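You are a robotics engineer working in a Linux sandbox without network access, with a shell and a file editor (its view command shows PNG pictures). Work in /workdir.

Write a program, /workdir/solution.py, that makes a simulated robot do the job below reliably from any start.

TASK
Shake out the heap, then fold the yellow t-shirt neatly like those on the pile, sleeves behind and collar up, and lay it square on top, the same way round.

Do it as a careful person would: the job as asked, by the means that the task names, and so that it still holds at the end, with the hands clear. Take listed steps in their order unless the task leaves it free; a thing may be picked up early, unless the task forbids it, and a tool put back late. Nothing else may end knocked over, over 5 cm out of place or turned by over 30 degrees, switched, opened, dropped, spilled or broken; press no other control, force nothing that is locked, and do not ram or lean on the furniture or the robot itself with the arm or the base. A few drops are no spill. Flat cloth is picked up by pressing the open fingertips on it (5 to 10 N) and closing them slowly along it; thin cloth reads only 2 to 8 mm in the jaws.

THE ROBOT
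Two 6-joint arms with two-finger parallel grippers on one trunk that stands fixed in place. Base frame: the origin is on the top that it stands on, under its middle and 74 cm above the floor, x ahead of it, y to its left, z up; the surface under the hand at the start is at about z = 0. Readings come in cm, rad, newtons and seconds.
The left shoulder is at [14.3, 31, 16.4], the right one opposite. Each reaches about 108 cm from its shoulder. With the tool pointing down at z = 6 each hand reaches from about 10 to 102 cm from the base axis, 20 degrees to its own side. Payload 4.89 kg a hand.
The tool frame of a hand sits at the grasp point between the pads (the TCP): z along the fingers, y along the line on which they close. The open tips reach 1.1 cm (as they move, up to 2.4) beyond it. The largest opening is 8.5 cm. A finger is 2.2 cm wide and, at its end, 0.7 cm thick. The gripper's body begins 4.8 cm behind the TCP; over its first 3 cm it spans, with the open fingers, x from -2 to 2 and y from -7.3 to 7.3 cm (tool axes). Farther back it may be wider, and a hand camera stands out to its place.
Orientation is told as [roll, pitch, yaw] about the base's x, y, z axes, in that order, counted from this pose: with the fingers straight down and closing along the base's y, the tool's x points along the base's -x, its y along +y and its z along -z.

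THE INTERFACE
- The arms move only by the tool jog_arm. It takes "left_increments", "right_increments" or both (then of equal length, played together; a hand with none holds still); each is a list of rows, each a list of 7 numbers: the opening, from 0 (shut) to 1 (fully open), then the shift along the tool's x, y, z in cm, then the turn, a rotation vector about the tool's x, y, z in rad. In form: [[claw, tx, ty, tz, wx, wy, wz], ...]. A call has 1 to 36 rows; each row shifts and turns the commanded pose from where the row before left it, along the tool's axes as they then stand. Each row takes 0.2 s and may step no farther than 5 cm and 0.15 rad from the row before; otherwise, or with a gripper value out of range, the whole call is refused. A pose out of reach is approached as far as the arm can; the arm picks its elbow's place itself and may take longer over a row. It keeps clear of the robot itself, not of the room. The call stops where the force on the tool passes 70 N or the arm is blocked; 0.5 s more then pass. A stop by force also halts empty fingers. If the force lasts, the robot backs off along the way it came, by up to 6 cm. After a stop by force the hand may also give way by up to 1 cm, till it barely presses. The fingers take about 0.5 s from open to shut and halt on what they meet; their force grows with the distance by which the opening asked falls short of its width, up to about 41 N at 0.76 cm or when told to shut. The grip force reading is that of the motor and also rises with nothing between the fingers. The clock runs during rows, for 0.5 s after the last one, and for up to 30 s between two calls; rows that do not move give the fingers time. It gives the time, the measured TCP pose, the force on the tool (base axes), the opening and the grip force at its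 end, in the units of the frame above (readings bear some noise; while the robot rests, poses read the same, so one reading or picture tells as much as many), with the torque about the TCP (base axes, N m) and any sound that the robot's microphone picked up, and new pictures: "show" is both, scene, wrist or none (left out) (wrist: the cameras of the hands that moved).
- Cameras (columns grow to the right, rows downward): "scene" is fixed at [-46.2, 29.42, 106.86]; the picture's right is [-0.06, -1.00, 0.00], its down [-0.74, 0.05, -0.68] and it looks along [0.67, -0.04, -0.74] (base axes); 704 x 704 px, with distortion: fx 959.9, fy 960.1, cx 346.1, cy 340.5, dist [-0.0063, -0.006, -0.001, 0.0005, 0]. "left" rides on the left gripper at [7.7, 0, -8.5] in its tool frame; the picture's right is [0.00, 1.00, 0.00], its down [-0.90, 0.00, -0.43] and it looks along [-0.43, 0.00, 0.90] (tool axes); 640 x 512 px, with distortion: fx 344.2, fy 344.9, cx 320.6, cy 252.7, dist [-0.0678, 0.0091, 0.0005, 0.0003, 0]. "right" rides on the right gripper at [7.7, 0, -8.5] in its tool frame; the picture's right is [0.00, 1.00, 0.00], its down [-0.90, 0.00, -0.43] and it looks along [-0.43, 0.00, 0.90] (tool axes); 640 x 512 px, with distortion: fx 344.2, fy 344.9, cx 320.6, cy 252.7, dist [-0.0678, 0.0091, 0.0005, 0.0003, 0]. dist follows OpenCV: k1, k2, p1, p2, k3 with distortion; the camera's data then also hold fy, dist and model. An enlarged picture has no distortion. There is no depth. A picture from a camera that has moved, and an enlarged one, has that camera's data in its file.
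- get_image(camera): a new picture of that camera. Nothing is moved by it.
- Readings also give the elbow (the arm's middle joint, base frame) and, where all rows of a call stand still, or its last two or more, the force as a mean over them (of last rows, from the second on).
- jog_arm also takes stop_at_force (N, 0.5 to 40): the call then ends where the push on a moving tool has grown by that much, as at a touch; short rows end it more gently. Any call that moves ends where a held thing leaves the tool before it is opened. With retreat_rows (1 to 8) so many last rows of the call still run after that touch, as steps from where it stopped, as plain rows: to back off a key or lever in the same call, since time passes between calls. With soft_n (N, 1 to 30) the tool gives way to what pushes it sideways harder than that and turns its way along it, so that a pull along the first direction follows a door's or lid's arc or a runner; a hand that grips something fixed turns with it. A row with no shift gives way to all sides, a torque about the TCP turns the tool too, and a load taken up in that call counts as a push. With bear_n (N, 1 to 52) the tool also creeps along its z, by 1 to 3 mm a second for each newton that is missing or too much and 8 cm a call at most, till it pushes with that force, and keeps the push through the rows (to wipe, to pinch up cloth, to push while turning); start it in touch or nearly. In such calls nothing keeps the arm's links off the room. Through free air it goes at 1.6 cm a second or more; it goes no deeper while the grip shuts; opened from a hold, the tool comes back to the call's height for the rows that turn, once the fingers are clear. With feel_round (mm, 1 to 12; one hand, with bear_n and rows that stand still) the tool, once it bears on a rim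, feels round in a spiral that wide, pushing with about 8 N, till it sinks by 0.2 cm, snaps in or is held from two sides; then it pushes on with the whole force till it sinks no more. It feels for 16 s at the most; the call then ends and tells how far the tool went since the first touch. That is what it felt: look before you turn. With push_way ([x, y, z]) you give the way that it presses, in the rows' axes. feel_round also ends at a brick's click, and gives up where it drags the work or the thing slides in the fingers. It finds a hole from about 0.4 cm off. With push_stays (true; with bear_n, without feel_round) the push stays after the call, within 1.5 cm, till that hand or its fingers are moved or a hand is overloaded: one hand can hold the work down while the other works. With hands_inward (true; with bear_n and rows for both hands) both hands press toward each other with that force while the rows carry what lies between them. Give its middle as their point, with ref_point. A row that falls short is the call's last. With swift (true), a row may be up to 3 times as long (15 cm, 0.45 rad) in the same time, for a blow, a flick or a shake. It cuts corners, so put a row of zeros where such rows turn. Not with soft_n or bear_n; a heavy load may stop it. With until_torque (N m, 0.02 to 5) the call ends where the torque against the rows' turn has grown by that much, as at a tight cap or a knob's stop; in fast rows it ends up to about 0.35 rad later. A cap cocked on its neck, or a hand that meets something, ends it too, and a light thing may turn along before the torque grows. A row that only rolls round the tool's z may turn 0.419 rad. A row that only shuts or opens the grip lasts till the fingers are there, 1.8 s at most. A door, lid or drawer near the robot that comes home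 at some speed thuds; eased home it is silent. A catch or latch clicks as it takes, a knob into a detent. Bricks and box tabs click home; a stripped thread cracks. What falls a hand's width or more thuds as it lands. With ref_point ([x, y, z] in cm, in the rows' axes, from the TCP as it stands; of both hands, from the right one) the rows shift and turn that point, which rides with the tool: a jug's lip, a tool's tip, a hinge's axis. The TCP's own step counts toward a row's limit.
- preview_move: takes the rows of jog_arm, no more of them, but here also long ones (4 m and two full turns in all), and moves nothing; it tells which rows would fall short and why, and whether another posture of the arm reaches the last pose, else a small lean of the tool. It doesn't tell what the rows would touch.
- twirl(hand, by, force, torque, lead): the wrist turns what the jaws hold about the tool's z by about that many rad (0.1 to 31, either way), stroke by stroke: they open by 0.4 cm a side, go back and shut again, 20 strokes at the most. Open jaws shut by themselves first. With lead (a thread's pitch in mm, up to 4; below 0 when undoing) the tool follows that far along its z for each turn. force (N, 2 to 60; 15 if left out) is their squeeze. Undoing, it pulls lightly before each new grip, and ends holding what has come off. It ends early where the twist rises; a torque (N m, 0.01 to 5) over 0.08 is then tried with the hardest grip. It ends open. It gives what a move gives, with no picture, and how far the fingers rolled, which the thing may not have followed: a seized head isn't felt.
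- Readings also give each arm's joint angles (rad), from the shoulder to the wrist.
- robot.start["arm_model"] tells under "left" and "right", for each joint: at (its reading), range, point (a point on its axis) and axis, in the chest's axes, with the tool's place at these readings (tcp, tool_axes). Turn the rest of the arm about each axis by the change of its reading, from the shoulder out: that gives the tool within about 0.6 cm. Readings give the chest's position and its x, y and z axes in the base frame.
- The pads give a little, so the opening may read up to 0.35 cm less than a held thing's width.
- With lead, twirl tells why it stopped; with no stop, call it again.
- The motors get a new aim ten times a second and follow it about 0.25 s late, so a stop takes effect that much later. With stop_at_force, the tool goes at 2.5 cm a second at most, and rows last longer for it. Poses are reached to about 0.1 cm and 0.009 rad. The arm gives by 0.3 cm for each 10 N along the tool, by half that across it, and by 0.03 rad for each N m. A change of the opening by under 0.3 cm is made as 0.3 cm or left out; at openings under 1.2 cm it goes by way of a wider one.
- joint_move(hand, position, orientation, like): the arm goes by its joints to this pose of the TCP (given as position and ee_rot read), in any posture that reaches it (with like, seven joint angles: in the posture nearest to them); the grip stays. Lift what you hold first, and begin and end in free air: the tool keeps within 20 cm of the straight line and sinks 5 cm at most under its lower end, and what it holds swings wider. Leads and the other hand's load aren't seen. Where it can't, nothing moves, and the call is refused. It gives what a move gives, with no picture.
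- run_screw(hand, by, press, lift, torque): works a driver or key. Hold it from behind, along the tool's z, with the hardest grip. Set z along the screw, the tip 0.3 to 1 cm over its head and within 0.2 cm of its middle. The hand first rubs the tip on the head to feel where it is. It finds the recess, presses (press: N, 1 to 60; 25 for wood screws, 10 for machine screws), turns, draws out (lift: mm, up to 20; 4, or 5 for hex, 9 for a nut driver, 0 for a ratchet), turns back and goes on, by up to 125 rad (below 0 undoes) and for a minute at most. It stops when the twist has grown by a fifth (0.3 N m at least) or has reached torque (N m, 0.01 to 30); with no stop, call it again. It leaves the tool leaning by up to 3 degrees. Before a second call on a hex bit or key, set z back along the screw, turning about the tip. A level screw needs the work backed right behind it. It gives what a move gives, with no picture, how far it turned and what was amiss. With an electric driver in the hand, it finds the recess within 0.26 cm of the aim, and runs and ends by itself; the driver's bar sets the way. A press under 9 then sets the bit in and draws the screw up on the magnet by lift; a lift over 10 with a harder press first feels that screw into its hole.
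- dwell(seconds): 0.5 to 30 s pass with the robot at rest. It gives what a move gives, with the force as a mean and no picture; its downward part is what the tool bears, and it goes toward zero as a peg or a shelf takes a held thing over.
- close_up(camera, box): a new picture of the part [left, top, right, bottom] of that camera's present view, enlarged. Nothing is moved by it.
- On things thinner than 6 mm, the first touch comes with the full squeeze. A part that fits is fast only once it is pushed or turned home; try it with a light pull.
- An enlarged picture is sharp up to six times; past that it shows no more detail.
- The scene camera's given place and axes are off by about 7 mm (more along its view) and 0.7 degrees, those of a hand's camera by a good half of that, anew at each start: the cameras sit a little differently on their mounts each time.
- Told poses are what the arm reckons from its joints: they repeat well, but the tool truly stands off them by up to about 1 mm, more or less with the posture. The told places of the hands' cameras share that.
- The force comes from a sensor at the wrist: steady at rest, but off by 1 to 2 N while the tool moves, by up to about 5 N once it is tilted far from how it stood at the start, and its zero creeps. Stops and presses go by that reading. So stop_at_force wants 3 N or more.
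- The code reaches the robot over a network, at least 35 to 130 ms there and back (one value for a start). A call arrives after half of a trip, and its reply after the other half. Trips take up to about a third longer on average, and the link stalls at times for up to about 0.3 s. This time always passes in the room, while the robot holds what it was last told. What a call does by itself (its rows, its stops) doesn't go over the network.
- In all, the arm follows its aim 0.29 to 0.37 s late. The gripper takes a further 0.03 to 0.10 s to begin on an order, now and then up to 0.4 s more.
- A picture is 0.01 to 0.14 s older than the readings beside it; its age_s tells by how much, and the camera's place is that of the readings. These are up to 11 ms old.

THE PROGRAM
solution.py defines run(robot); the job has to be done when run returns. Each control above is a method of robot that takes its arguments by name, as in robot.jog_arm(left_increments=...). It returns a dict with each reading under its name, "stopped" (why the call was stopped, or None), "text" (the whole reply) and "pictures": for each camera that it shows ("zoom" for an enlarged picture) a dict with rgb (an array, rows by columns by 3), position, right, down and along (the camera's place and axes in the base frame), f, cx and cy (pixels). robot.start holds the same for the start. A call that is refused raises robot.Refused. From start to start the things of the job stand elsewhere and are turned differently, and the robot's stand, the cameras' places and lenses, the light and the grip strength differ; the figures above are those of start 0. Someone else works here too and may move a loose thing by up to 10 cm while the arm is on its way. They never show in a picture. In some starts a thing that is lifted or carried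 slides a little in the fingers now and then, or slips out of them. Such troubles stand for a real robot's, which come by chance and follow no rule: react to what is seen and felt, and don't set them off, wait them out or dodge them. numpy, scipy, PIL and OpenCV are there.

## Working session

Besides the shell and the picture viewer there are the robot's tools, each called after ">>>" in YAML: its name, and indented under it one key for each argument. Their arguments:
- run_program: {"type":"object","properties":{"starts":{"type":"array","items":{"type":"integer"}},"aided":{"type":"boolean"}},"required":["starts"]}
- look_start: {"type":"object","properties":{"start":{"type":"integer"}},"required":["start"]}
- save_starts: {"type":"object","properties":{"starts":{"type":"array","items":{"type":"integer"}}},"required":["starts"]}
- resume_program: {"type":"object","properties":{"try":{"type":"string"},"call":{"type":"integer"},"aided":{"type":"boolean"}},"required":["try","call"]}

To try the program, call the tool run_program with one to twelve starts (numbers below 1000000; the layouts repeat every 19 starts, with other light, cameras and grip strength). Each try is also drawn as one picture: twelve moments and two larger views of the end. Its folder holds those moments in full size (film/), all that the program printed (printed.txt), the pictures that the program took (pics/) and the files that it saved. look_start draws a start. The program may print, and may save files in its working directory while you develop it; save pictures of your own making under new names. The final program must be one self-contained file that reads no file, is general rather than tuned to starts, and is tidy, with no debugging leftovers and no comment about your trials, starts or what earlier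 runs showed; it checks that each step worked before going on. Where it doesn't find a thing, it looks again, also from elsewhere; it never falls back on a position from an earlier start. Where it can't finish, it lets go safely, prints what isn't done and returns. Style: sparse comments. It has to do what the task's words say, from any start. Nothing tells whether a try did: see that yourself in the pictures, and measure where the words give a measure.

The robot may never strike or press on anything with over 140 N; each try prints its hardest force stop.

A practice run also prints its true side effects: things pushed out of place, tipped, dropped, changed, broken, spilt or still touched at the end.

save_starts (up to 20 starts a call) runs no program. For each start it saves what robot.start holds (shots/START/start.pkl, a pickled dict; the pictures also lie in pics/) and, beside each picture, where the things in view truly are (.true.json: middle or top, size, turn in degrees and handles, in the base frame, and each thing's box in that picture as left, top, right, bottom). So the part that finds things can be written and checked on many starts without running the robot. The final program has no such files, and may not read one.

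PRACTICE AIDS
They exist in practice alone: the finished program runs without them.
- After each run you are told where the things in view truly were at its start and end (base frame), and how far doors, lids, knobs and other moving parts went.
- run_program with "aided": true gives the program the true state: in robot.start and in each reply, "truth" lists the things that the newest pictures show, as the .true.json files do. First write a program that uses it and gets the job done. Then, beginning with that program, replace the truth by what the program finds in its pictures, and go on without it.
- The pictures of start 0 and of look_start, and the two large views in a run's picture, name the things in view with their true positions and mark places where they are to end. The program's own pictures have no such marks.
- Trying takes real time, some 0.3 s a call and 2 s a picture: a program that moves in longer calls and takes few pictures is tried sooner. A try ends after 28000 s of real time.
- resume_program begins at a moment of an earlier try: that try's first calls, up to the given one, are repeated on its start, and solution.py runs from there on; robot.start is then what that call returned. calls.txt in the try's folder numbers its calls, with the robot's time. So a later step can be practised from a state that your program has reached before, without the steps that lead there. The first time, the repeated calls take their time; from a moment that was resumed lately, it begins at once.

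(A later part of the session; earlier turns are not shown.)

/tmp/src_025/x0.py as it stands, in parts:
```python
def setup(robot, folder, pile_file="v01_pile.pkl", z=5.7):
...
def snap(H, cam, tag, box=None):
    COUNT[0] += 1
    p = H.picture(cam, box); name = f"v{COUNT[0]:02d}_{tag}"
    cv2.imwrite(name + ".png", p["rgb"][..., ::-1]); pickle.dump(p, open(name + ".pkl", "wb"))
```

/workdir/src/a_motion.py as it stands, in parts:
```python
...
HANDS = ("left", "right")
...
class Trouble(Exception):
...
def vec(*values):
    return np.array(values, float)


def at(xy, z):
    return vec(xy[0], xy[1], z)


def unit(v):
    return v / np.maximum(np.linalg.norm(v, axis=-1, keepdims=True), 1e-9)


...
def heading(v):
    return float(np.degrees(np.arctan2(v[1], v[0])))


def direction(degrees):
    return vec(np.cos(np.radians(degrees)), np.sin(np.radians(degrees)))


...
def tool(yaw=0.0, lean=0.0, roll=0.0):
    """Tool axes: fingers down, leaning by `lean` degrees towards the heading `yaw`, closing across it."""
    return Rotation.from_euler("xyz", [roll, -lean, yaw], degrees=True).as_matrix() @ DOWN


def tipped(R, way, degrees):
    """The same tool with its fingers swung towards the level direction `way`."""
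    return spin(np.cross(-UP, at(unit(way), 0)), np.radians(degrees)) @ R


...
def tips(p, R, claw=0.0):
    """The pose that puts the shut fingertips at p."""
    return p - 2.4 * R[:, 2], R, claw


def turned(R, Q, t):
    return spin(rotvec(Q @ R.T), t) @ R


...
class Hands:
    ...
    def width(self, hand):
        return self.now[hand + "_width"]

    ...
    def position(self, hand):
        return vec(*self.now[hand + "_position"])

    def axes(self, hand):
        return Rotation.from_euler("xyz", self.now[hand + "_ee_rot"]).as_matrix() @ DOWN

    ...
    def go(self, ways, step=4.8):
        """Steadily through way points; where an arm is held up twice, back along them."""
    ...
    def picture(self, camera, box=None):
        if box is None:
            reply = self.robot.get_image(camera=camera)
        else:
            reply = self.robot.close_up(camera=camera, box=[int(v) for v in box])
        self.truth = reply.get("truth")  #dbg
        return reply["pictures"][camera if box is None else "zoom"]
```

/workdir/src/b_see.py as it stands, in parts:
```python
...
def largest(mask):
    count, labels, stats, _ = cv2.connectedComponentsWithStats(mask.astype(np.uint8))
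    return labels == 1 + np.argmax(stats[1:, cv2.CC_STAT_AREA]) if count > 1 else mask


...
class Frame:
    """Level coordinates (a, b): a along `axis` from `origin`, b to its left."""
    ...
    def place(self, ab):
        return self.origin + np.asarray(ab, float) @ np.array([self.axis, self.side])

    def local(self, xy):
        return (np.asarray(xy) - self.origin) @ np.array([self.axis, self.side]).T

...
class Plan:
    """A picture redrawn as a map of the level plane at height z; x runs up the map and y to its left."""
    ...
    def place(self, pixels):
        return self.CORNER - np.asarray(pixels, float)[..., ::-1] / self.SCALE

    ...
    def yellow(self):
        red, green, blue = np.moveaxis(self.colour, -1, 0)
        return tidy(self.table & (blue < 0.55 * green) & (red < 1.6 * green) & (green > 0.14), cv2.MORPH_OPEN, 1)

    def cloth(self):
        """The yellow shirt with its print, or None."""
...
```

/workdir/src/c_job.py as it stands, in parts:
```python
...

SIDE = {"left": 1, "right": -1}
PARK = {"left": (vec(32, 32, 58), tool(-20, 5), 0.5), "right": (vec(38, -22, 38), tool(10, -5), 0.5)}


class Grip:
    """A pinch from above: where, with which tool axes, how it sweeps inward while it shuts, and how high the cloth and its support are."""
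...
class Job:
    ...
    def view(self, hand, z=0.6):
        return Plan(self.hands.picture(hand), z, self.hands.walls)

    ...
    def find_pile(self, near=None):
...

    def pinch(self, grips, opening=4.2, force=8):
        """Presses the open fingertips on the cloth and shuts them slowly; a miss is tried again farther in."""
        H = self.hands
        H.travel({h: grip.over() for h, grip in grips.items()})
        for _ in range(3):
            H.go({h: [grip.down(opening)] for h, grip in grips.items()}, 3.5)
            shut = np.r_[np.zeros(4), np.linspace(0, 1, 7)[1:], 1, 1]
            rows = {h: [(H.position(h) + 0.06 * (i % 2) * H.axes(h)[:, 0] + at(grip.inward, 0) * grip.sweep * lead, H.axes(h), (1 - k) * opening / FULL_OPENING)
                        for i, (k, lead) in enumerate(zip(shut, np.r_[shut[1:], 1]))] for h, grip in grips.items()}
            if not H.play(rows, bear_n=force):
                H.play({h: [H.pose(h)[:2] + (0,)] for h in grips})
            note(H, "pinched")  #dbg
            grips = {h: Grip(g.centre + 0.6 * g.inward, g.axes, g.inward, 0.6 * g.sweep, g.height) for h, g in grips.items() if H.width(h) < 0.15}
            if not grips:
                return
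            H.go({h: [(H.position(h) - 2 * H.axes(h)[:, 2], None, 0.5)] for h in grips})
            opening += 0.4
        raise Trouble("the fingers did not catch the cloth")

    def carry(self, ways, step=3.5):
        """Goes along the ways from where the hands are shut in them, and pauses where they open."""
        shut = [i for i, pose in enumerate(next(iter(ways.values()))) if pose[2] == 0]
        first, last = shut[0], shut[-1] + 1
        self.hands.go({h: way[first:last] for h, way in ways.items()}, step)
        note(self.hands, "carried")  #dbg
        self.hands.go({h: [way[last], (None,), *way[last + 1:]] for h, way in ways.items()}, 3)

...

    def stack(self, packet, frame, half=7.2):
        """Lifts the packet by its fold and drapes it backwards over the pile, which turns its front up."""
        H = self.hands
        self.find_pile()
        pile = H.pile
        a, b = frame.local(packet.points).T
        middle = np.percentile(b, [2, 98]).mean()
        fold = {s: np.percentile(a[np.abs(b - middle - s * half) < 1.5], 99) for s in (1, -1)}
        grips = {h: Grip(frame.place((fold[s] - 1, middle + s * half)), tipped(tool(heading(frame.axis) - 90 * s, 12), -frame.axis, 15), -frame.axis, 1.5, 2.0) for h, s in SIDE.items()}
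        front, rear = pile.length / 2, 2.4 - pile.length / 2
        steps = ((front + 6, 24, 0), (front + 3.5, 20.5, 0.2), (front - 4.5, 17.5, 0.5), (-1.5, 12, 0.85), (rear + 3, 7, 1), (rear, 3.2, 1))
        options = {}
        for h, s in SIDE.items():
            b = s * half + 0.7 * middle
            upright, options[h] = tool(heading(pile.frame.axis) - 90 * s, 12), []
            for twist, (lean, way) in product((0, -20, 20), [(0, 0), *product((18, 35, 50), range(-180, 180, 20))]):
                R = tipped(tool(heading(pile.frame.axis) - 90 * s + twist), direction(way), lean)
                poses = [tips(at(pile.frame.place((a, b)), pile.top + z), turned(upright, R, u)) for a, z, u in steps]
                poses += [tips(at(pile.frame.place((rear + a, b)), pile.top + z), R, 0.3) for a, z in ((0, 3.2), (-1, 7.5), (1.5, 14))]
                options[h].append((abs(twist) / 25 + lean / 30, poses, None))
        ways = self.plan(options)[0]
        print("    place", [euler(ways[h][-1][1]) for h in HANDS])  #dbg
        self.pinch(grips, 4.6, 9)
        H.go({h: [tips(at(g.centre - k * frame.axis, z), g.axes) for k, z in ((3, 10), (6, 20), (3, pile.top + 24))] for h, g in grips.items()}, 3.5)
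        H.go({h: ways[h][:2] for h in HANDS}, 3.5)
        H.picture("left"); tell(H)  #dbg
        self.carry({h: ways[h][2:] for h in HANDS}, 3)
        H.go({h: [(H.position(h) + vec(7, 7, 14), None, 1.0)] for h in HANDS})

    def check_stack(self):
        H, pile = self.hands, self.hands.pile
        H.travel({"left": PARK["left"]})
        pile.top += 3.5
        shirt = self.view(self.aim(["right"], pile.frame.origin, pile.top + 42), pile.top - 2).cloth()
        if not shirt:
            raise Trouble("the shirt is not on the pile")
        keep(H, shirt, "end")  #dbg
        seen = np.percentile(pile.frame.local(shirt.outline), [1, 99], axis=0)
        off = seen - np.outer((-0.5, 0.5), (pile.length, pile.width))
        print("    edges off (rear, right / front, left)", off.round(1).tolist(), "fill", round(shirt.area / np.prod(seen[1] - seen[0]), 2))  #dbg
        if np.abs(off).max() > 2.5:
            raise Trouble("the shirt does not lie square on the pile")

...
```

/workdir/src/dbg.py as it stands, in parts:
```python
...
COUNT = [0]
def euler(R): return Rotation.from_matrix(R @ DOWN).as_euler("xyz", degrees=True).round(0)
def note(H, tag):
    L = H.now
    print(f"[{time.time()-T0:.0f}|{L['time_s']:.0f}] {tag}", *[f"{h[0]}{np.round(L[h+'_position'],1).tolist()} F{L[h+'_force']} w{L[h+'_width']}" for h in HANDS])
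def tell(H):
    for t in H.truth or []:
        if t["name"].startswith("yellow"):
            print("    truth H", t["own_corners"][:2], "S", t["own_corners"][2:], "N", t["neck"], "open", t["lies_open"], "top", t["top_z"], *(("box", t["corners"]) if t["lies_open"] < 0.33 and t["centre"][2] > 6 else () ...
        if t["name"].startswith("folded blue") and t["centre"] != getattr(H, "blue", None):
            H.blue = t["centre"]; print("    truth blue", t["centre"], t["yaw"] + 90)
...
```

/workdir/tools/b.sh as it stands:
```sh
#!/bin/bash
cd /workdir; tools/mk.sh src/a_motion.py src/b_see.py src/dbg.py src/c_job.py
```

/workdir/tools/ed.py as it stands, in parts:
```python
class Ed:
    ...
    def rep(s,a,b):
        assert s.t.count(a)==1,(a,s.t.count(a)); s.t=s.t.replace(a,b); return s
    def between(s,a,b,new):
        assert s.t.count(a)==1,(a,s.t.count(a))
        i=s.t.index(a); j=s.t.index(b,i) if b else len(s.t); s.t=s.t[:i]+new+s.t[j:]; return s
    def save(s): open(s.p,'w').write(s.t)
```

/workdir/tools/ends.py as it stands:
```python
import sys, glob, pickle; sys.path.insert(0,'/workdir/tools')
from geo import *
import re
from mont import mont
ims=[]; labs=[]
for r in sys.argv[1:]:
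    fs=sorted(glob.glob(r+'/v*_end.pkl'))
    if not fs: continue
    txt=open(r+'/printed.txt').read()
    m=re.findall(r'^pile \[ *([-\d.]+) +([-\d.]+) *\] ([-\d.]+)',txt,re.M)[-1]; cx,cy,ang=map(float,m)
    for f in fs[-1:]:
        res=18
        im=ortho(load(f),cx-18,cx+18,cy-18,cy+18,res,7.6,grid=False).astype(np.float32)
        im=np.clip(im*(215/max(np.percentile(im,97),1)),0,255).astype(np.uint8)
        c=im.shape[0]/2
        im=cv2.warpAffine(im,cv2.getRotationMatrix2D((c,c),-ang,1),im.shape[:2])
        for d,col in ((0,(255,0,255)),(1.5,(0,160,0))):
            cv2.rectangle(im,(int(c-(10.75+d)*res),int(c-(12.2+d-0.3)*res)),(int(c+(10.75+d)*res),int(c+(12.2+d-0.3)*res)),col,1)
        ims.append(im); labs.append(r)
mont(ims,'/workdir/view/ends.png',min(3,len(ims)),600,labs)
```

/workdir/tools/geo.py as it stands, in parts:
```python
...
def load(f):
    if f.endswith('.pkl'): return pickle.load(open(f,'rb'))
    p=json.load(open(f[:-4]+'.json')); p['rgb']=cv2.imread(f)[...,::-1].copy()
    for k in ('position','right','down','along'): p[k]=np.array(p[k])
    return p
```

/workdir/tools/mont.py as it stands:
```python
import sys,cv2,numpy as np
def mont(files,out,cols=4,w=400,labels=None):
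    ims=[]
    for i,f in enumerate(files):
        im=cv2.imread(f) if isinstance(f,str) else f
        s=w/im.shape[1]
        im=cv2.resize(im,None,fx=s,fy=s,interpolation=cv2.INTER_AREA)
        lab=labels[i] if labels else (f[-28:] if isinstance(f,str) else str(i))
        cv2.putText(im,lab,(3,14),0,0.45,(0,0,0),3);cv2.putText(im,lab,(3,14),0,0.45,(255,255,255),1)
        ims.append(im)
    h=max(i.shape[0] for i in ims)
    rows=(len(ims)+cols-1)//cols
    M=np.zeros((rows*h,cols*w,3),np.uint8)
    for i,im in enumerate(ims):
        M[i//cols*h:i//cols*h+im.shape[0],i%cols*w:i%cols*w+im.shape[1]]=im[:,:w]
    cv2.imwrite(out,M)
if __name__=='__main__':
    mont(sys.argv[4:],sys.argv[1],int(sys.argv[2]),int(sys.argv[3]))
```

View /workdir/view/p1.png

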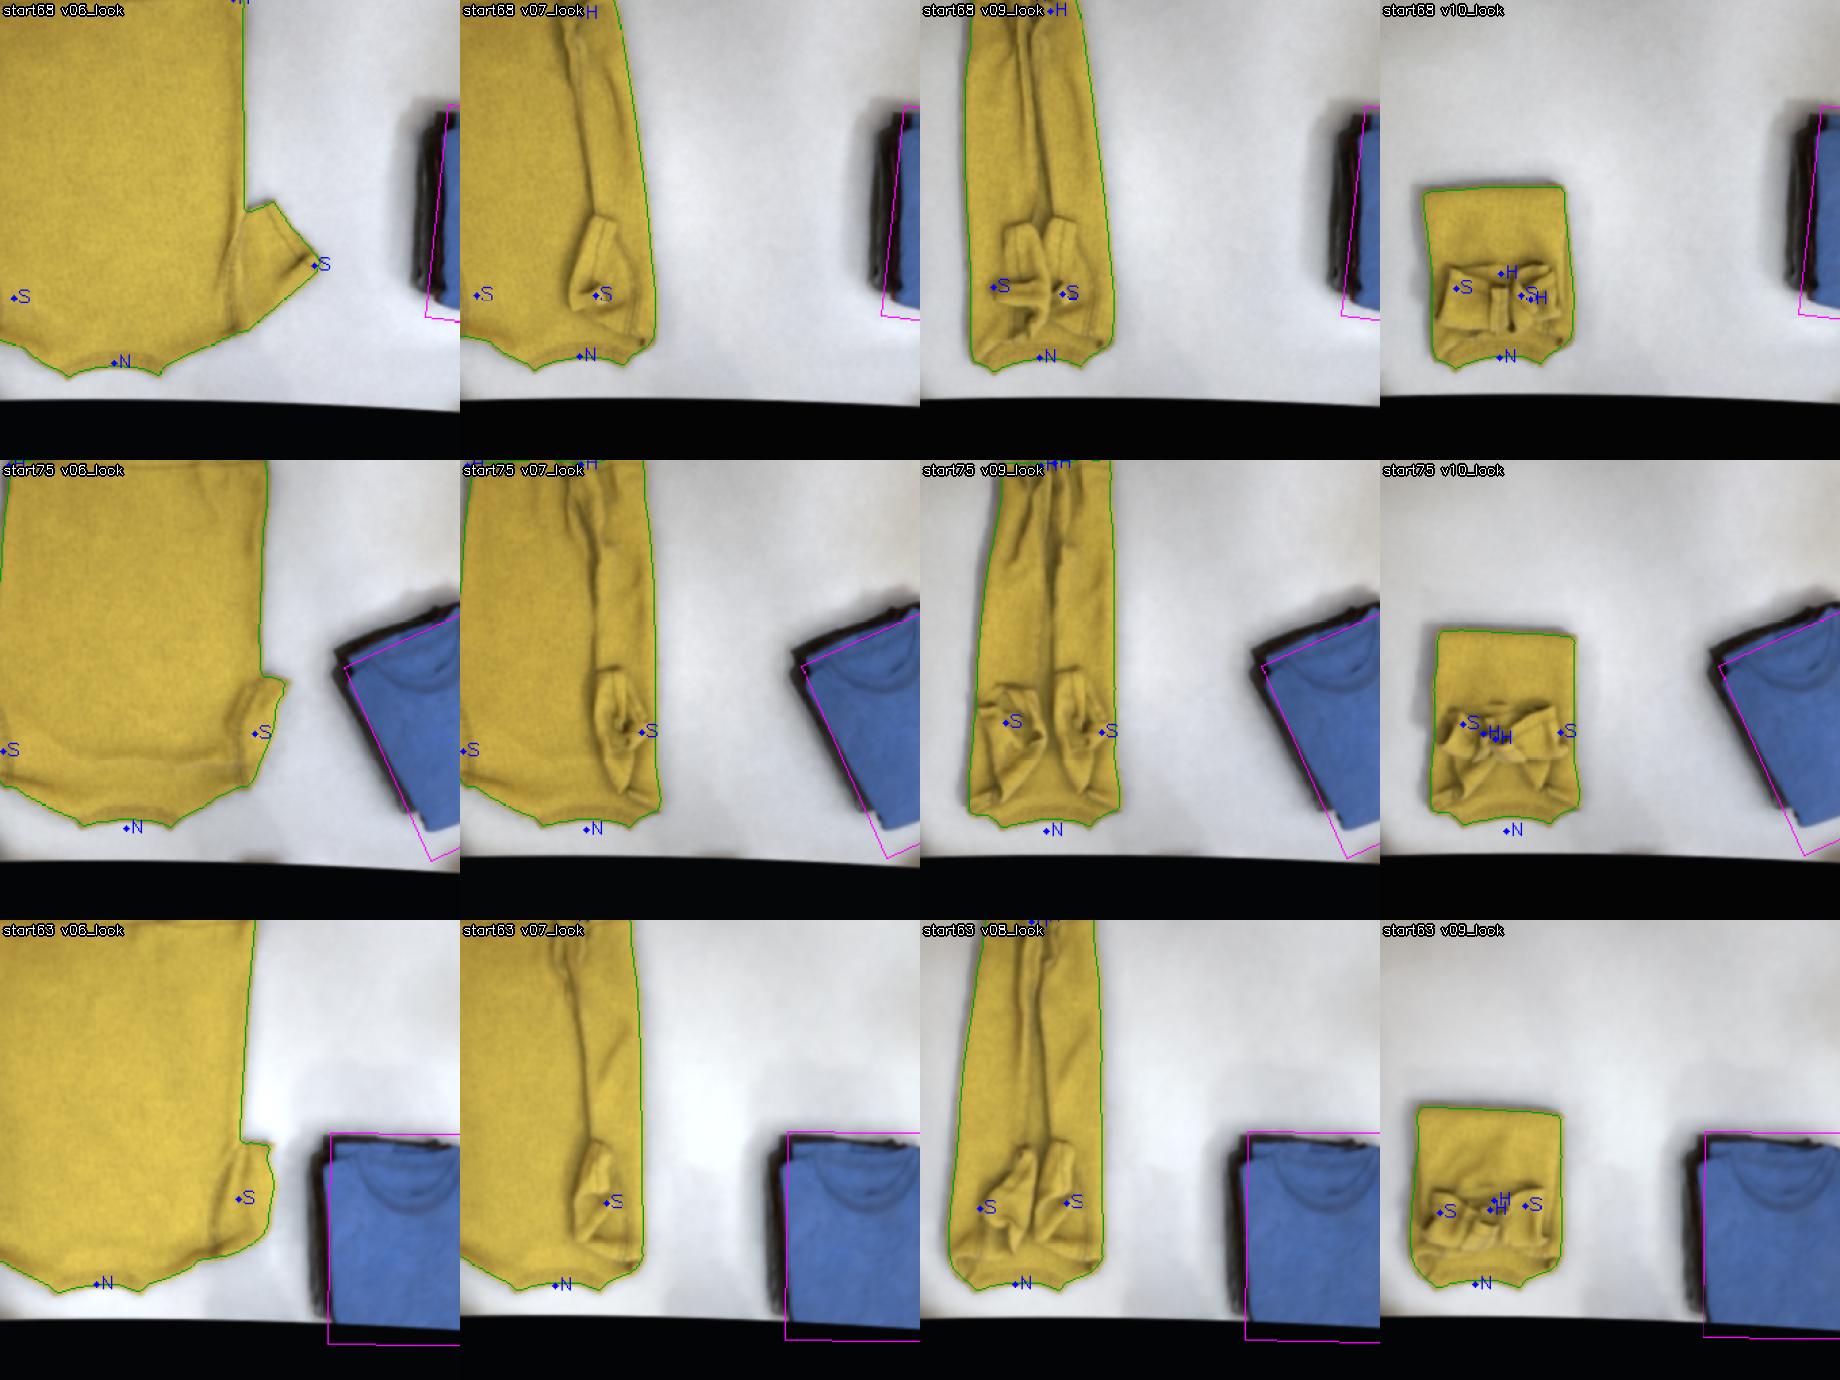

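```bash
cd /workdir && cp -r src /tmp/src_026 && cat tools/ed.py tools/mk.sh && tail -32 runs/026_start68/calls.txt | head -22 && ls runs/026_start68/*.pkl && python - <<'E'
import sys; sys.path.insert(0,'tools')
from ed import Ed
e=Ed('c_job.py')
s=open('src/c_job.py').read()
i=s.index('    def stack(self'); j=s.index('    def check_stack')
new='''    def hanging_middle(self, length):
        """The b, in the pile's frame, midway between the lower corners of the packet that hangs from the hands."""
        H, edges = self.hands, []
        for h, s in SIDE.items():
            plan = self.view(h, H.position(h)[2] - length)
            a, b = np.moveaxis(H.pile.frame.local(plan.xy) - H.pile.frame.local(H.position(h)[:2]), -1, 0)
            seen = largest(plan.yellow() & (np.abs(a) < 7) & (np.abs(b) < 9))
            if not seen.any():
                raise Trouble("the shirt does not hang from the hands")
            edges.append(s * np.max(s * H.pile.frame.local(plan.xy[seen])[:, 1]))
            cv2.imwrite(f"hang{COUNT[0]}_{h}.png", plan.picture["rgb"][..., ::-1]); COUNT[0] += 1  #dbg
        print("    hang edges", np.round(edges, 1), "middle", np.mean(edges).round(1)); tell(H)  #dbg
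        return np.mean(edges)

    def stack(self, packet, frame, half=7.2):
        """Lifts the packet by its fold and drapes it backwards over the pile, which turns its front up."""
        H = self.hands
        if not V.get("resumed"):  #dbg
            self.find_pile()
        pile = H.pile
        a, b = frame.local(packet.points).T
        middle = np.percentile(b, [2, 98]).mean()
        fold = {s: np.percentile(a[np.abs(b - middle - s * half) < 1.5], 99) for s in (1, -1)}
        length = (fold[1] + fold[-1]) / 2
        front, rear = pile.length / 2, 2 - length / 2

        def upright(axis, s):
            return tool(heading(axis) - 90 * s, 12 + 5 * s)

        def pose(s, a, z, R, slant=0.0, claw=0):
            """With a slant the left hand draws that much harder. Cloth leaves the jaws straight, so a tilted hand stays back."""
            a, z = vec(a, z) + s * slant * unit(vec(a - front, z))
            return tips(at(pile.frame.place((a - 1.3 * R[:2, 2] @ pile.frame.axis, s * half + middle / 2)), pile.top + z), R, claw)

        self.pinch({h: Grip(frame.place((fold[s] - V["in"], middle + s * half)), tipped(upright(frame.axis, s), -frame.axis, V["tilt"]), -frame.axis, V["sweep"], 2.0)
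                    for h, s in SIDE.items()}, V["opening"], V["force"])
        H.go({h: [tips(at(H.position(h)[:2] - k * frame.axis, z), H.axes(h)) for k, z in ((2, 10), (5, 20), (2, pile.top + 24))] for h in HANDS}, 3.5)
        slant = 0.0
        for _ in range(2):
            H.go({h: [pose(s, front + 6, 24, upright(pile.frame.axis, s), slant)] + [(None,)] * 4 for h, s in SIDE.items()}, 3.5)
            askew = self.hanging_middle(length) - middle / 2
            slant = float(np.clip(slant - askew * half / length, -1.5, 1.5))
            if abs(askew) < 0.7:
                break
        print("    slant", round(slant, 2), "hands' middle", round(middle / 2, 1))  #dbg
        steps = ((front + 3.5, 20.5, 0.2), (front - 4.5, 17.5, 0.5), (-1.5, 12, 0.85), (rear + 3, 7, 1), (rear, 3.2, 1))
        options = {}
        for h, s in SIDE.items():
            options[h] = []
            for twist, (lean, way) in product((0, -20, 20), [(0, 0), *product((18, 35, 50), range(-180, 180, 20))]):
                R = tipped(tool(heading(pile.frame.axis) - 90 * s + twist), direction(way), lean)
                poses = [pose(s, a, z, turned(H.axes(h), R, u), slant) for a, z, u in steps]
                poses += [pose(s, rear + a, z, R, slant, 0.3) for a, z in ((0, 3.2), (-1, 7.5), (1.5, 14))]
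                options[h].append((abs(twist) / 25 + lean / 30, poses, None))
        ways = self.plan(options)[0]
        print("    place", [euler(ways[h][-1][1]) for h in HANDS])  #dbg
        self.carry(ways, 3)
        H.go({h: [(H.position(h) + vec(7, 7, 14), None, 1.0)] for h in HANDS})

'''
s=s[:i]+new+s[j:]
s=s.replace('SIDE = {"left": 1, "right": -1}\n','SIDE = {"left": 1, "right": -1}\nV = dict(tilt=11, sweep=1.5, opening=4.6, force=9, **{"in": 1.0})  #dbg\n')
open('src/c_job.py','w').write(s)
E
grep -a "^pile\|side 1" runs/026_start68/printed.txt | cut -c1-200
```

```text
class Ed:
    def __init__(s,p): s.p='/workdir/src/'+p; s.t=open(s.p).read()
    def rep(s,a,b):
        assert s.t.count(a)==1,(a,s.t.count(a)); s.t=s.t.replace(a,b); return s
    def between(s,a,b,new):
        assert s.t.count(a)==1,(a,s.t.count(a))
        i=s.t.index(a); j=s.t.index(b,i) if b else len(s.t); s.t=s.t[:i]+new+s.t[j:]; return s
    def save(s): open(s.p,'w').write(s.t)
#!/bin/bash
cd /workdir; cat "$@" > solution.py; python3 -m py_compile solution.py
57 138.3 s jog_arm
58 140.5 s jog_arm
59 142.5 s jog_arm
60 142.6 s get_image
61 144.9 s jog_arm
62 146.2 s jog_arm
63 158.0 s jog_arm
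64 159.7 s jog_arm
65 161.5 s jog_arm
66 163.5 s jog_arm
67 163.6 s get_image
68 165.9 s jog_arm
69 167.3 s jog_arm
70 175.2 s jog_arm
71 179.2 s jog_arm
72 181.2 s jog_arm
73 182.9 s jog_arm
74 183.0 s get_image
75 184.9 s jog_arm
76 184.9 s get_image
77 187.7 s jog_arm
78 189.2 s jog_arm
runs/026_start68/v01_pile.pkl
runs/026_start68/v02_heap.pkl
runs/026_start68/v03_line.pkl
runs/026_start68/v04_line.pkl
runs/026_start68/v05_look.pkl
runs/026_start68/v06_look.pkl
runs/026_start68/v07_look.pkl
runs/026_start68/v08_look.pkl
runs/026_start68/v09_look.pkl
runs/026_start68/v10_look.pkl
runs/026_start68/v11_pile.pkl
runs/026_start68/v12_end.pkl
pile [ 30.3 -27.7] -6.3 [24.1 21.5  5.9]
    side 1 edge [-0.7  1.3  0.8 -0.7 -0.7 -0.5 -0.5 -0.5 -0.8 -0.8 -0.9 -1.3 -1.5] bulge 2.1 hem 47.0 [11.7 18.9] 2.1
    side 1 edge [-1.5 -1.5 -1.5 -1.3 -1.2 -1.  -0.8 -0.8 -0.8 -0.8 -0.8 -1.3 -1.5] bulge -0.2 hem 46.9 [11.7 18.9] 2.1
pile [ 30.3 -27.7] -6.3 [24.1 21.5  5.9]
```

```bash
cd /workdir && cat > src/x4.py <<'E'

def run(robot):
    import os, json, glob
    job, H = setup(robot, "026_start68", "v11_pile.pkl", 5.15)
    H.claw = {h: float(np.clip(H.width(h) / 8.5, 0, 1)) for h in HANDS}
    n = max(int(os.path.basename(f)[:3]) for f in glob.glob("/workdir/runs/*"))
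    table = json.load(open("/workdir/variants.json"))
    print(os.getcwd(), n)
    V.update(table.get(str(n), {}), resumed=True); print("variant", V)
    packet = Plan(pickle.load(open("/workdir/runs/026_start68/v10_look.pkl", "rb")), 2.0, H.walls).cloth()
    frame = Frame((11.8, 18.8), direction(2.1))
    a, b = frame.local(packet.points).T
    print("    packet a", np.percentile(a, [0, 99.5]).round(1), "b", np.percentile(b, [1, 99]).round(1), "nose", [np.percentile(a[np.abs(b - 6.5 * s) < 1.5], 99).round(1) for s in (1, -1)])
    print("pile", H.pile.frame.origin.round(1), round(heading(H.pile.frame.axis), 1), np.round([H.pile.length, H.pile.width, H.pile.top], 1))
    pinch, carry = job.pinch, job.carry
    def pinch2(*a, **k):
        pinch(*a, **k); snap(H, "left", "pinch"); snap(H, "right", "pinch")
    def carry2(ways, step):
        H.go({h: w[:5] for h, w in ways.items()}, step); note(H, "carried"); snap(H, "left", "laid"); snap(H, "right", "laid"); tell(H)
        H.go({h: [w[5], (None,), *w[6:]] for h, w in ways.items()}, 3)
    job.pinch, job.carry = pinch2, carry2
    job.stack(packet, frame)
    job.check_stack()
E
cat > variants.json <<'E'
{"26": {}, "27": {}}
E
tools/mk.sh src/a_motion.py src/b_see.py src/dbg.py src/c_job.py src/x0.py src/x4.py; sed -n 1,200p tools/dry.py | head -80
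```

```text
"""dry.py starts... : runs solution.py on a kinematic stand-in with an idealised shirt."""
import sys,os,pickle,json,glob,time,io,contextlib,traceback; sys.path.insert(0,'/workdir/tools')
from fake import *
S=module(); os.makedirs('/tmp/fk',exist_ok=True); os.chdir('/tmp/fk'); S.keep=lambda *a:None; S.note=lambda *a:None
WALL={**{k:55.5 for k in (7,9,10,11,12,13,14,17,18)},**{k:65.3 for k in (1,3,4,5,6,8,15,16)},0:75,2:75}
GUESS={5:((26,-28),-15),7:((15,-21.4),-7),9:((20,-28),-25)}
def layout(s):
    T={t['name']:t for f in glob.glob(f'/workdir/shots/{s}/pics/*.true.json') for t in json.load(open(f))['things']}
    b=T.get('folded blue t-shirt'); c,d=(b['centre'][:2],b['yaw']+90) if b else GUESS[s]
    return np.array(T['yellow t-shirt']['centre'][:2]),S.Frame(c,S.direction(d))
Y=(160,120,25); BW=float(os.environ.get('BW',20))
half=np.array([S.NAPE,(1.2,3),S.NECK,S.SHOULDER,S.CUFF,S.CUFF_END,S.ARMPIT,S.HEM-(2,0)]); full=np.vstack([half,half[::-1]*(1,-1)])
def one(s):
    heap,PF=layout(s); st=dict(cloth=[heap+9*S.direction(a) for a in range(0,360,20)],z=5,n=0)
    def draw(F):
        w=WALL[s]; out=[([(63.7,-90),(64.3,-90),(64.3,90),(63.7,90)],0,(100,90,80)),([(0,w-.3),(70,w-.3),(70,w+.3),(0,w+.3)],0,(100,90,80))]
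        out.append((PF.place([(-12.2,-10.75),(10,-10.75),(12.2,-5.5),(11,0),(12.2,5.5),(10,10.75),(-12.2,10.75)]),6.2,(50,75,130)))
        out.append((PF.place([(11.5,0)+r*S.direction(a) for r,A in ((6,range(100,261,10)),(6.6,range(260,99,-10))) for a in A]),6.2,(40,60,104)))
        return out+[(st['cloth'],st['z'],Y)]
    F=Fake(S,s,draw); J=S.Job
    class T(J):
        def shake(self,hands,d):
            J.shake(self,hands,d)
            if len(hands)==1: st['pending']=hands[0]
        def view(self,hand,z=0.6):
            h=st.pop('pending',None)
            if h:
                E=self.hands.position(h)[:2] if self.hands.claw[h]==0 else np.array([51,-16.]); st['n']+=1
                w=S.unit(np.array([2,-48.]) if E[1]>10 else np.array([-7,48.])); G=S.Frame(E,w)
                st['cloth']=G.place([(0,2),(10,9),(26,11),(27,0),(26,-11),(10,-9),(0,-2)] if st['n']==1 else [(0,1),(35,10),(50,-2),(35,-10),(0,-1)] if st['n']==2 else [(0,1),(25,10),(40,5),(53,7),(51,-8),(30,-10),(0,-1)]); st['z']=1
            return J.view(self,hand,z)
        def lay_across(self):
            J.lay_across(self); L,R=[(self.hands.position(h)+2.4*self.hands.axes(h)[:,2])[:2] for h in S.HANDS]
            G=S.Frame(L+(0,2),S.direction(S.heading(R-L)-S.heading(S.mirrored(S.HEM,-1)-S.CUFF))).moved(*-S.CUFF)
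            st['cloth']=G.place(np.vstack([half[:5],[S.mirrored(S.HEM,-1)],half[6::-1]*(1,-1)]))
        def lay_by_shoulders(self,*a):
            r=J.lay_by_shoulders(self,*a); st['G']=S.Frame((11.5,self.lane),S.direction(0)); ab=st['ab']=S.along(np.vstack([full,full[:1]]),.3); ab[ab[:,0]>44.9,0]=47; ab[:,1]=np.clip(ab[:,1],-BW,BW); st['cloth']=st['G'].place(ab); return r
        def lay_by_hem(self,*a):
            J.lay_by_hem(self,*a); st['G']=S.Frame((14.5,self.lane),S.direction(0)); ab=st['ab']=S.along(np.vstack([full,full[:1]]),.3); ab[ab[:,0]>44.9,0]=46.5; ab[:,1]=np.clip(ab[:,1],-BW,BW); st['cloth']=st['G'].place(ab)
        def fold_side(self,sh,fr,s_):
            r=J.fold_side(self,sh,fr,s_); ab=st["ab"]=S.along(st["ab"],.3); ab[:,1]=s_*np.minimum(s_*ab[:,1],10.5-0.078*ab[:,0]); st["cloth"]=st["G"].place(ab); return r
        def look(self,z=.6):
            if z==2: st['ab'][:,0]=np.minimum(st['ab'][:,0],22.5); st['cloth']=st['G'].place(st['ab']); st['z']=2
            return J.look(self,z)
        def check_stack(self,*a):
            st['cloth']=PF.place([(-12,-10.5),(12,-10.5),(12,10.5),(-12,10.5)]); st['z']=8; return J.check_stack(self,*a)
    for name in 'survey take_heap pass_on lay_across lay_by_shoulders lay_by_hem fold_side fold_up stack check_stack'.split():
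        def wrapd(f,name=name):
            def g(self,*a,**k): print(f'@{F.st["time_s"]:.0f} {name}'); return f(self,*a,**k)
            return g
        setattr(T,name,wrapd(getattr(T,name)))
    S.Job=T; t=time.time()
    try: S.run(F)
    except Exception: traceback.print_exc(file=sys.stdout)
    finally: S.Job=J
    print('lane',round(st['G'].origin[1],1) if 'G' in st else None,'time',round(F.st['time_s']),'cpu',round(time.time()-t))
quiet='-q' in sys.argv
for s in [int(a) for a in sys.argv[1:] if a!='-q']:
    print('=====',s); buf=io.StringIO()
    with contextlib.redirect_stdout(buf): one(s)
    at=''
    for l in buf.getvalue().splitlines():
        if not quiet: print(l); continue
        if l.startswith('@'): at=l; continue
        if 'choose' in l and float(l.split()[2])>0.9 and float(l.split()[4])<6: continue
        if l.startswith('    ') and 'choose' not in l and 'File' not in l: continue
        print(at,l)
```

```bash
cd /workdir && sed -i 's/^        def check_stack(self,\*a):/        def hanging_middle(self,l): st["hm"]=st.get("hm",-2.0)+1; return st["hm"]\n        def check_stack(self,*a):/' tools/dry.py && tools/b.sh && python tools/dry.py 11 | tail -22; tools/mk.sh src/a_motion.py src/b_see.py src/dbg.py src/c_job.py src/x0.py src/x4.py
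```

```text
    line 10.8 sleeve [19.9 19.9 19.9 19.9]
    left [24.9 37.3] [-0. 15. -4.] [36. 12.  5.]
    right [55.9 34.6] [  0. -21.  16.] [ 38. -28.  -0.]
    side 1 edge [-1.3 -1.3 -1.3 -1.3 -1.3 -1.4 -1.3 -1.4 -1.4 -1.5 -1.4 -1.5 -1.4] bulge 0.2 hem 47.0 [11.5 18.4] -0.1
@104 fold_up
    choose: room 2.6 cost 1.8
    left [56.3 24.8] [-24. -25.  11.]
    right [56.3 12.3] [ 24. -25. -11.]
    choose: room 1.7 cost 2.2
    land [array([-12.,  29.,  -6.]), array([ 10., -15.,  -3.])]
    packet a [ 0.2 22.5] b [-9.4  9.6] nose [np.float64(22.5), np.float64(22.5)] hem 46.5 station 44.8
@116 stack
    choose: room 7.7 cost 0.0
pile [ 30.8 -27.8] -5.9 [25.1 22.4  7. ]
    slant 0.37 hands' middle 0.1
    choose: room 2.3 cost 1.2
    place [array([  5., -17., -97.]), array([16.,  8., 85.])]
@139 check_stack
    choose: room 6.6 cost 0.0
    edges off (rear, right / front, left) [[0.8, 0.8], [-0.6, -0.8]] fill 1.0
The yellow shirt lies folded on the pile.
lane 18.5 time 142 cpu 8
```

>>> resume_program:
  try: "026_start68"
  call: 76
  aided: true

```text
start 68: the program ran to its end; ended at 217 s after 17 calls; force stops 0; side effects: none; picture: runs/027_start68/film.png
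truly, at the start (base frame, cm): yellow t-shirt middle [23.6, 17.2, 3.5], its own corners (two of the hem, then the upper outer ends) [[15.8, 19.3, 0.2], [23.6, 19.5, 0.1], [23.1, 7.2, 0.1], [19.2, 25.6, 0.3]], the middle of its top edge [31.5, 10.2, 0.2], 18% lying open
truly, at the end (base frame, cm): yellow t-shirt middle [29.5, -28.2, 7.6], its own corners (two of the hem, then the upper outer ends) [[41.8, -23.4, 6.4], [40.0, -34.4, 7.5], [32.7, -32.6, 7.1], [35.6, -21.8, 7.6]], the middle of its top edge [41.3, -31.6, 6.8], 27% lying open; folded blue t-shirt middle [30.9, -27.8, 5.2], turned -96.0 degrees; folded red t-shirt middle [31.1, -28.9, 3.1], turned -95.0 degrees; folded grey t-shirt middle [31.7, -28.6, 1.0], turned -98.0 degrees
lane 18.5 pile [ 30.32756989 -27.73821114]
/workdir/runs/027_start68 27
variant {'tilt': 11, 'sweep': 1.5, 'opening': 4.6, 'force': 9, 'in': 1.0, 'resumed': True}
    packet a [ 0.1 22.1] b [-9.2  8. ] nose [np.float64(21.8), np.float64(22.0)]
pile [ 30.3 -27.7] -6.4 [24.1 21.5  5.9]
[1398|197] pinched l[30.9, 26.2, 3.2] F[1.9, -0.8, 10.1] w0.64 r[31.6, 11.9, 3.0] F[1.2, -1.0, 9.5] w0.8
    hang edges [ 9.2 -9.8] middle -0.3
    truth H [[45.8, -24.2, 8.0], [47.5, -35.4, 9.3]] S [[47.7, -34.1, 16.9], [47.7, -23.8, 15.0]] N [49.9, -32.7, 8.5] open 0.08 top 32.4 box [[42.4, -37.3, 11.2], [47.8, -40.1, 14.6], [50.0, -20.9, 29.3], [43.1, -21.4, 10.3]]
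    truth blue [30.9, -27.8, 5.2] -6.0
    slant 0.01 hands' middle -0.3
    choose: room 2.1 cost 1.8
    place [array([-13., -13., -95.]), array([35.,  4., 85.])]
[1514|209] carried l[23.2, -19.4, 11.4] F[0.2, -2.5, 1.6] w0.64 r[22.8, -34.3, 11.1] F[-0.3, -1.7, -0.4] w0.72
    truth H [[41.7, -23.2, 6.4], [40.0, -34.3, 7.6]] S [[32.7, -32.6, 7.1], [35.5, -21.7, 7.6]] N [41.3, -31.5, 7.0] open 0.24 top 11.3 box [[21.2, -36.3, 8.6], [38.3, -39.8, 9.0], [42.9, -21.4, 7.3], [21.9, -17.9, 7.4]]
    choose: room 7.1 cost 0.0
  v07_end area 469
    truth H [[41.8, -23.4, 6.4], [40.0, -34.4, 7.5]] S [[32.7, -32.6, 7.1], [35.6, -21.8, 7.6]] N [41.3, -31.6, 6.8] open 0.27 top 10.3 box [[18.1, -34.7, 9.0], [38.4, -39.8, 9.0], [43.0, -21.4, 7.0], [20.6, -17.5, 7.9]]
    edges off (rear, right / front, left) [[-0.6, -0.4], [-0.1, -0.6]] fill 0.9
```

```bash
cd /workdir; ls runs/027_start68; cat > tools/exp.py <<'E'
import sys,glob,subprocess,cv2,numpy as np; sys.path.insert(0,'/workdir/tools')
from mont import mont
ims=[];labs=[]
for r in sys.argv[1:]:
    subprocess.run(['python','tools/ends.py',r]); e=cv2.imread('view/ends.png')
    hang=sorted(glob.glob(r+'/hang*.png'),key=lambda f:int(f.split('hang')[-1].split('_')[0]))
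    for f in sorted(glob.glob(r+'/v*_pinch.png'))+hang[:2]+sorted(glob.glob(r+'/v*_laid.png')):
        ims.append(cv2.imread(f)[0:400,120:520]); labs.append(r[5:8]+' '+f.split('/')[-1])
    ims.append(cv2.resize(e,(400,400),interpolation=cv2.INTER_AREA)); labs.append(r[5:8])
mont(ims,'/workdir/view/exp.png',7 if len(sys.argv)>2 else 4,280 if len(sys.argv)>2 else 460,labs)
E
python tools/exp.py runs/027_start68
```

```text
calls.txt
film
film.png
hang2_left.png
hang3_right.png
pics
printed.txt
solution.py
v01_pinch.pkl
v01_pinch.png
v02_pinch.pkl
v02_pinch.png
v05_laid.pkl
v05_laid.png
v06_laid.pkl
v06_laid.png
v07_end.pkl
v07_end.png
```

View /workdir/view/exp.png

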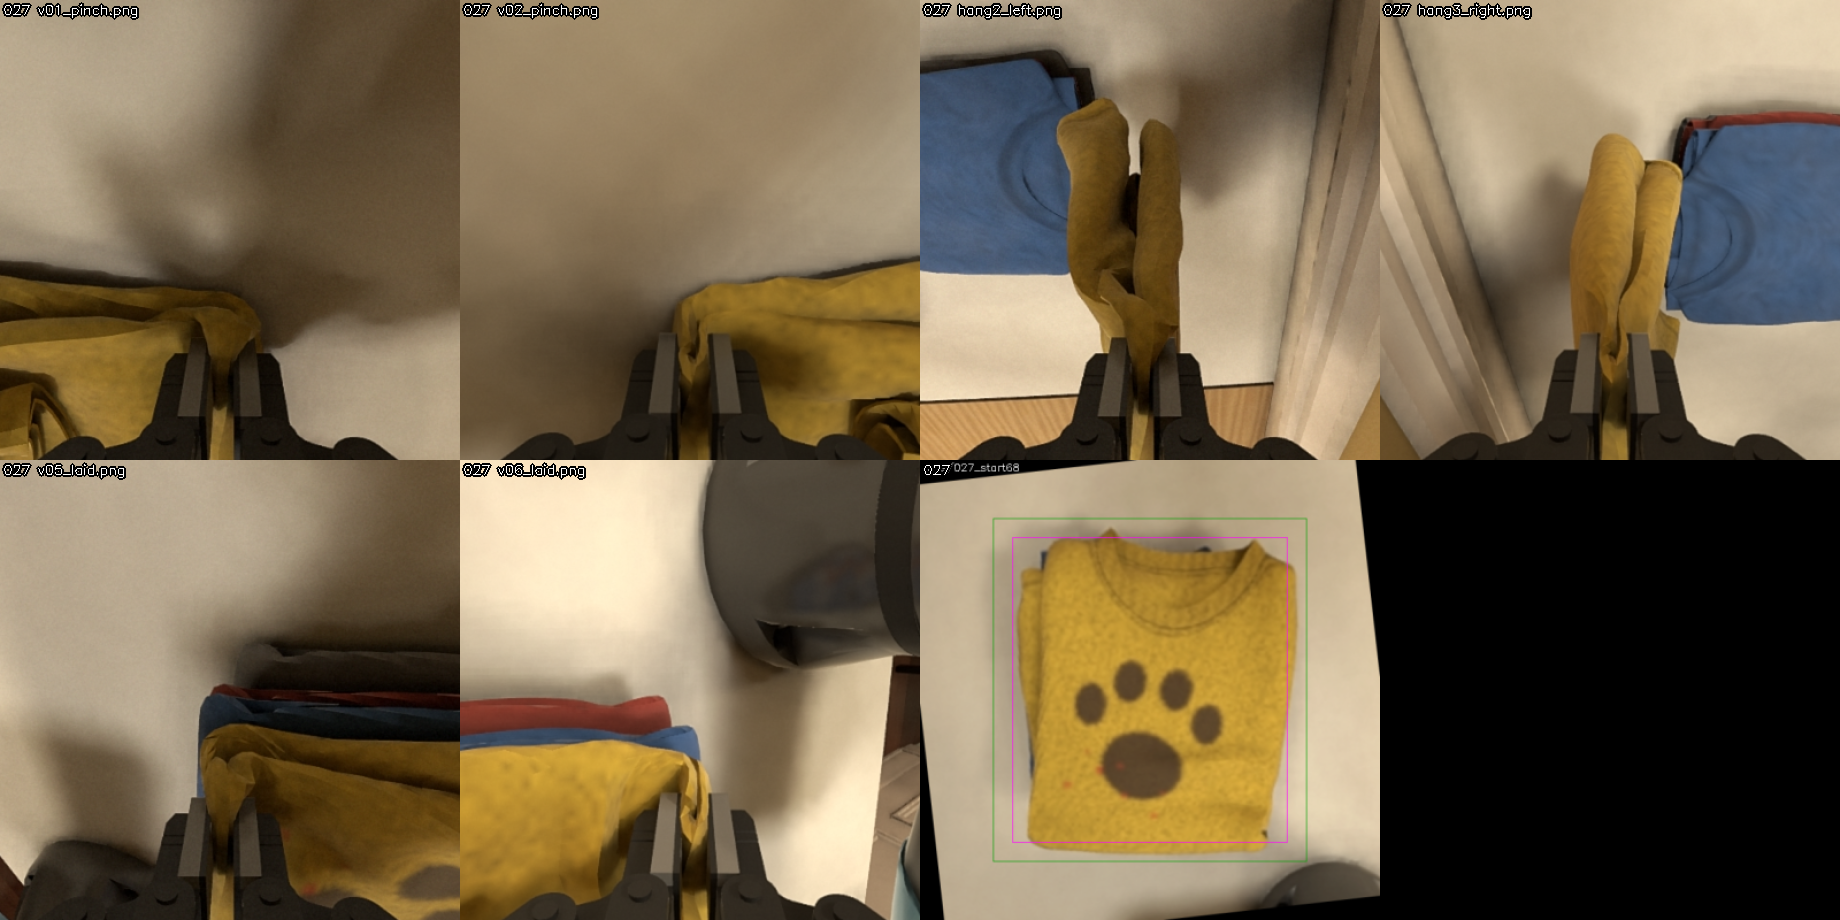

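```bash
cd /workdir && python - <<'E'
import sys; sys.path.insert(0,'tools')
from ed import Ed
e=Ed('c_job.py')
e.rep('''    def pinch(self, grips, opening=4.2, force=8):''','''    def pinch(self, grips, opening=4.2, force=8, early=False):''')
e.rep('''for i, (k, lead) in enumerate(zip(shut, np.r_[shut[1:], 1]))]''','''for i, (k, lead) in enumerate(zip(shut, np.minimum(np.arange(12) / 3, 1) if early else np.r_[shut[1:], 1]))]''')
e.between('''        self.pinch({h: Grip(frame.place((fold[s] - V["in"]''','''        slant = 0.0
''','''        self.pinch({h: Grip(frame.place((fold[s] - V["in"], middle + s * half)), tipped(upright(frame.axis, s), -frame.axis, V["tilt"]), -frame.axis, V["sweep"], V["height"])
                    for h, s in SIDE.items()}, V["opening"], V["force"], V["early"])
        H.go({h: [tips(at(frame.place((length - k, middle + s * half)), z), turned(H.axes(h), upright(frame.axis, s), u))
                  for k, z, u in ((4.5, 10, 0.3), (7.5, 20, 0.7), (4.5, pile.top + 24, 1))] for h, s in SIDE.items()}, 3.5)
''')
e.rep('V = dict(tilt=11,','V = dict(height=2.0, early=False, lean=5, tilt=11,')
e.rep('12 + 5 * s','12 + V["lean"] * s')
e.save()
E
cat > variants.json <<'E'
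{"28": {"tilt":45,"in":0.5,"sweep":1.5,"early":true,"opening":4.2,"force":5,"height":0.3,"lean":0},
 "29": {"tilt":0,"in":2.3,"sweep":0,"opening":4.2,"force":6,"height":2.5,"lean":0},
 "30": {"tilt":30,"in":0.6,"sweep":1.0,"early":true,"opening":4.2,"force":5,"height":0.6,"lean":0},
 "31": {"tilt":11,"in":0.6,"sweep":0.8,"opening":4.6,"force":9,"lean":0}}
E
sed 's/V = dict(height=2.0, early=False, lean=5, tilt=11/V = dict(height=0.3, early=True, lean=0, tilt=45/' src/c_job.py > /tmp/cj.py; tools/mk.sh src/a_motion.py src/b_see.py src/dbg.py /tmp/cj.py; python tools/dry.py 11 | tail -11;  tools/mk.sh src/a_motion.py src/b_see.py src/dbg.py src/c_job.py src/x0.py src/x4.py
```

```text
@116 stack
    choose: room 7.7 cost 0.0
pile [ 30.8 -27.8] -5.9 [25.1 22.4  7. ]
    slant 0.37 hands' middle 0.1
    choose: room 2.3 cost 1.2
    place [array([  5., -17., -97.]), array([16.,  8., 85.])]
@139 check_stack
    choose: room 6.6 cost 0.0
    edges off (rear, right / front, left) [[0.8, 0.8], [-0.6, -0.8]] fill 1.0
The yellow shirt lies folded on the pile.
lane 18.5 time 142 cpu 9
```

>>> resume_program:
  try: "026_start68"
  call: 76
  aided: true

```text
start 68: the program crashed; ended at 185 s after 0 calls; force stops 0; side effects: none; picture: runs/028_start68/film.png
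truly, at the start (base frame, cm): yellow t-shirt middle [23.6, 17.2, 3.5], its own corners (two of the hem, then the upper outer ends) [[15.8, 19.3, 0.2], [23.6, 19.5, 0.1], [23.1, 7.2, 0.1], [19.2, 25.6, 0.3]], the middle of its top edge [31.5, 10.2, 0.2], 18% lying open
truly, at the end (base frame, cm): yellow t-shirt middle [24.8, 18.7, 1.8], its own corners (two of the hem, then the upper outer ends) [[23.4, 18.5, 6.6], [20.2, 14.8, 5.7], [20.7, 16.0, 1.5], [21.5, 24.0, 1.9]], the middle of its top edge [13.0, 18.7, 0.2], 23% lying open; folded blue t-shirt middle [30.9, -27.8, 5.2], turned -96.0 degrees; folded red t-shirt middle [31.1, -28.9, 3.1], turned -95.0 degrees; folded grey t-shirt middle [31.7, -28.6, 1.0], turned -98.0 degrees
lane 18.5 pile [ 30.32756989 -27.73821114]
/workdir/runs/028_start68 28
variant {'height': 0.3, 'early': True, 'lean': 0, 'tilt': 45, 'sweep': 1.5, 'opening': 4.2, 'force': 5, 'in': 0.5, 'resumed': True}
    packet a [ 0.1 22.1] b [-9.2  8. ] nose [np.float64(21.8), np.float64(22.0)]
pile [ 30.3 -27.7] -6.4 [24.1 21.5  5.9]
  tight travel -3.2 (-3.1, 'right', 'joint/reach', 0)
Traceback (most recent call last):
  File "solution.py", line 1452, in run
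    job.stack(packet, frame)
    ~~~~~~~~~^^^^^^^^^^^^^^^
  File "solution.py", line 1335, in stack
    self.pinch({h: Grip(frame.place((fold[s] - V["in"], middle + s * half)), tipped(upright(frame.axis, s), -frame.axis, V["tilt"]), -frame.axis, V["sweep"], V["height"])
    ~~~~~~~~~~^^^^^^^^^^^^^^^^^^^^^^^^^^^^^^^^^^^^^^^^^^^^^^^^^^^^^^^^^^^^^^^^^^^^^^^^^^^^^^^^^^^^^^^^^^^^^^^^^^^^^^^^^^^^^^^^^^^^^^^^^^^^^^^^^^^^^^^^^^^^^^^^^^^^^^^^^^^^
  File "solution.py", line 1447, in pinch2
    pinch(*a, **k); snap(H, "left", "pinch"); snap(H, "right", "pinch")
    ~~~~~^^^^^^^^^
  File "solution.py", line 938, in pinch
    H.travel({h: grip.over() for h, grip in grips.items()})
    ~~~~~~~~^^^^^^^^^^^^^^^^^^^^^^^^^^^^^^^^^^^^^^^^^^^^^^^
  File "solution.py", line 370, in travel
    for leg in self.route(goals):
               ~~~~~~~~~~^^^^^^^
  File "solution.py", line 364, in route
    raise Trouble("no clear way for the arms")
<run_path>.Trouble: no clear way for the arms
```

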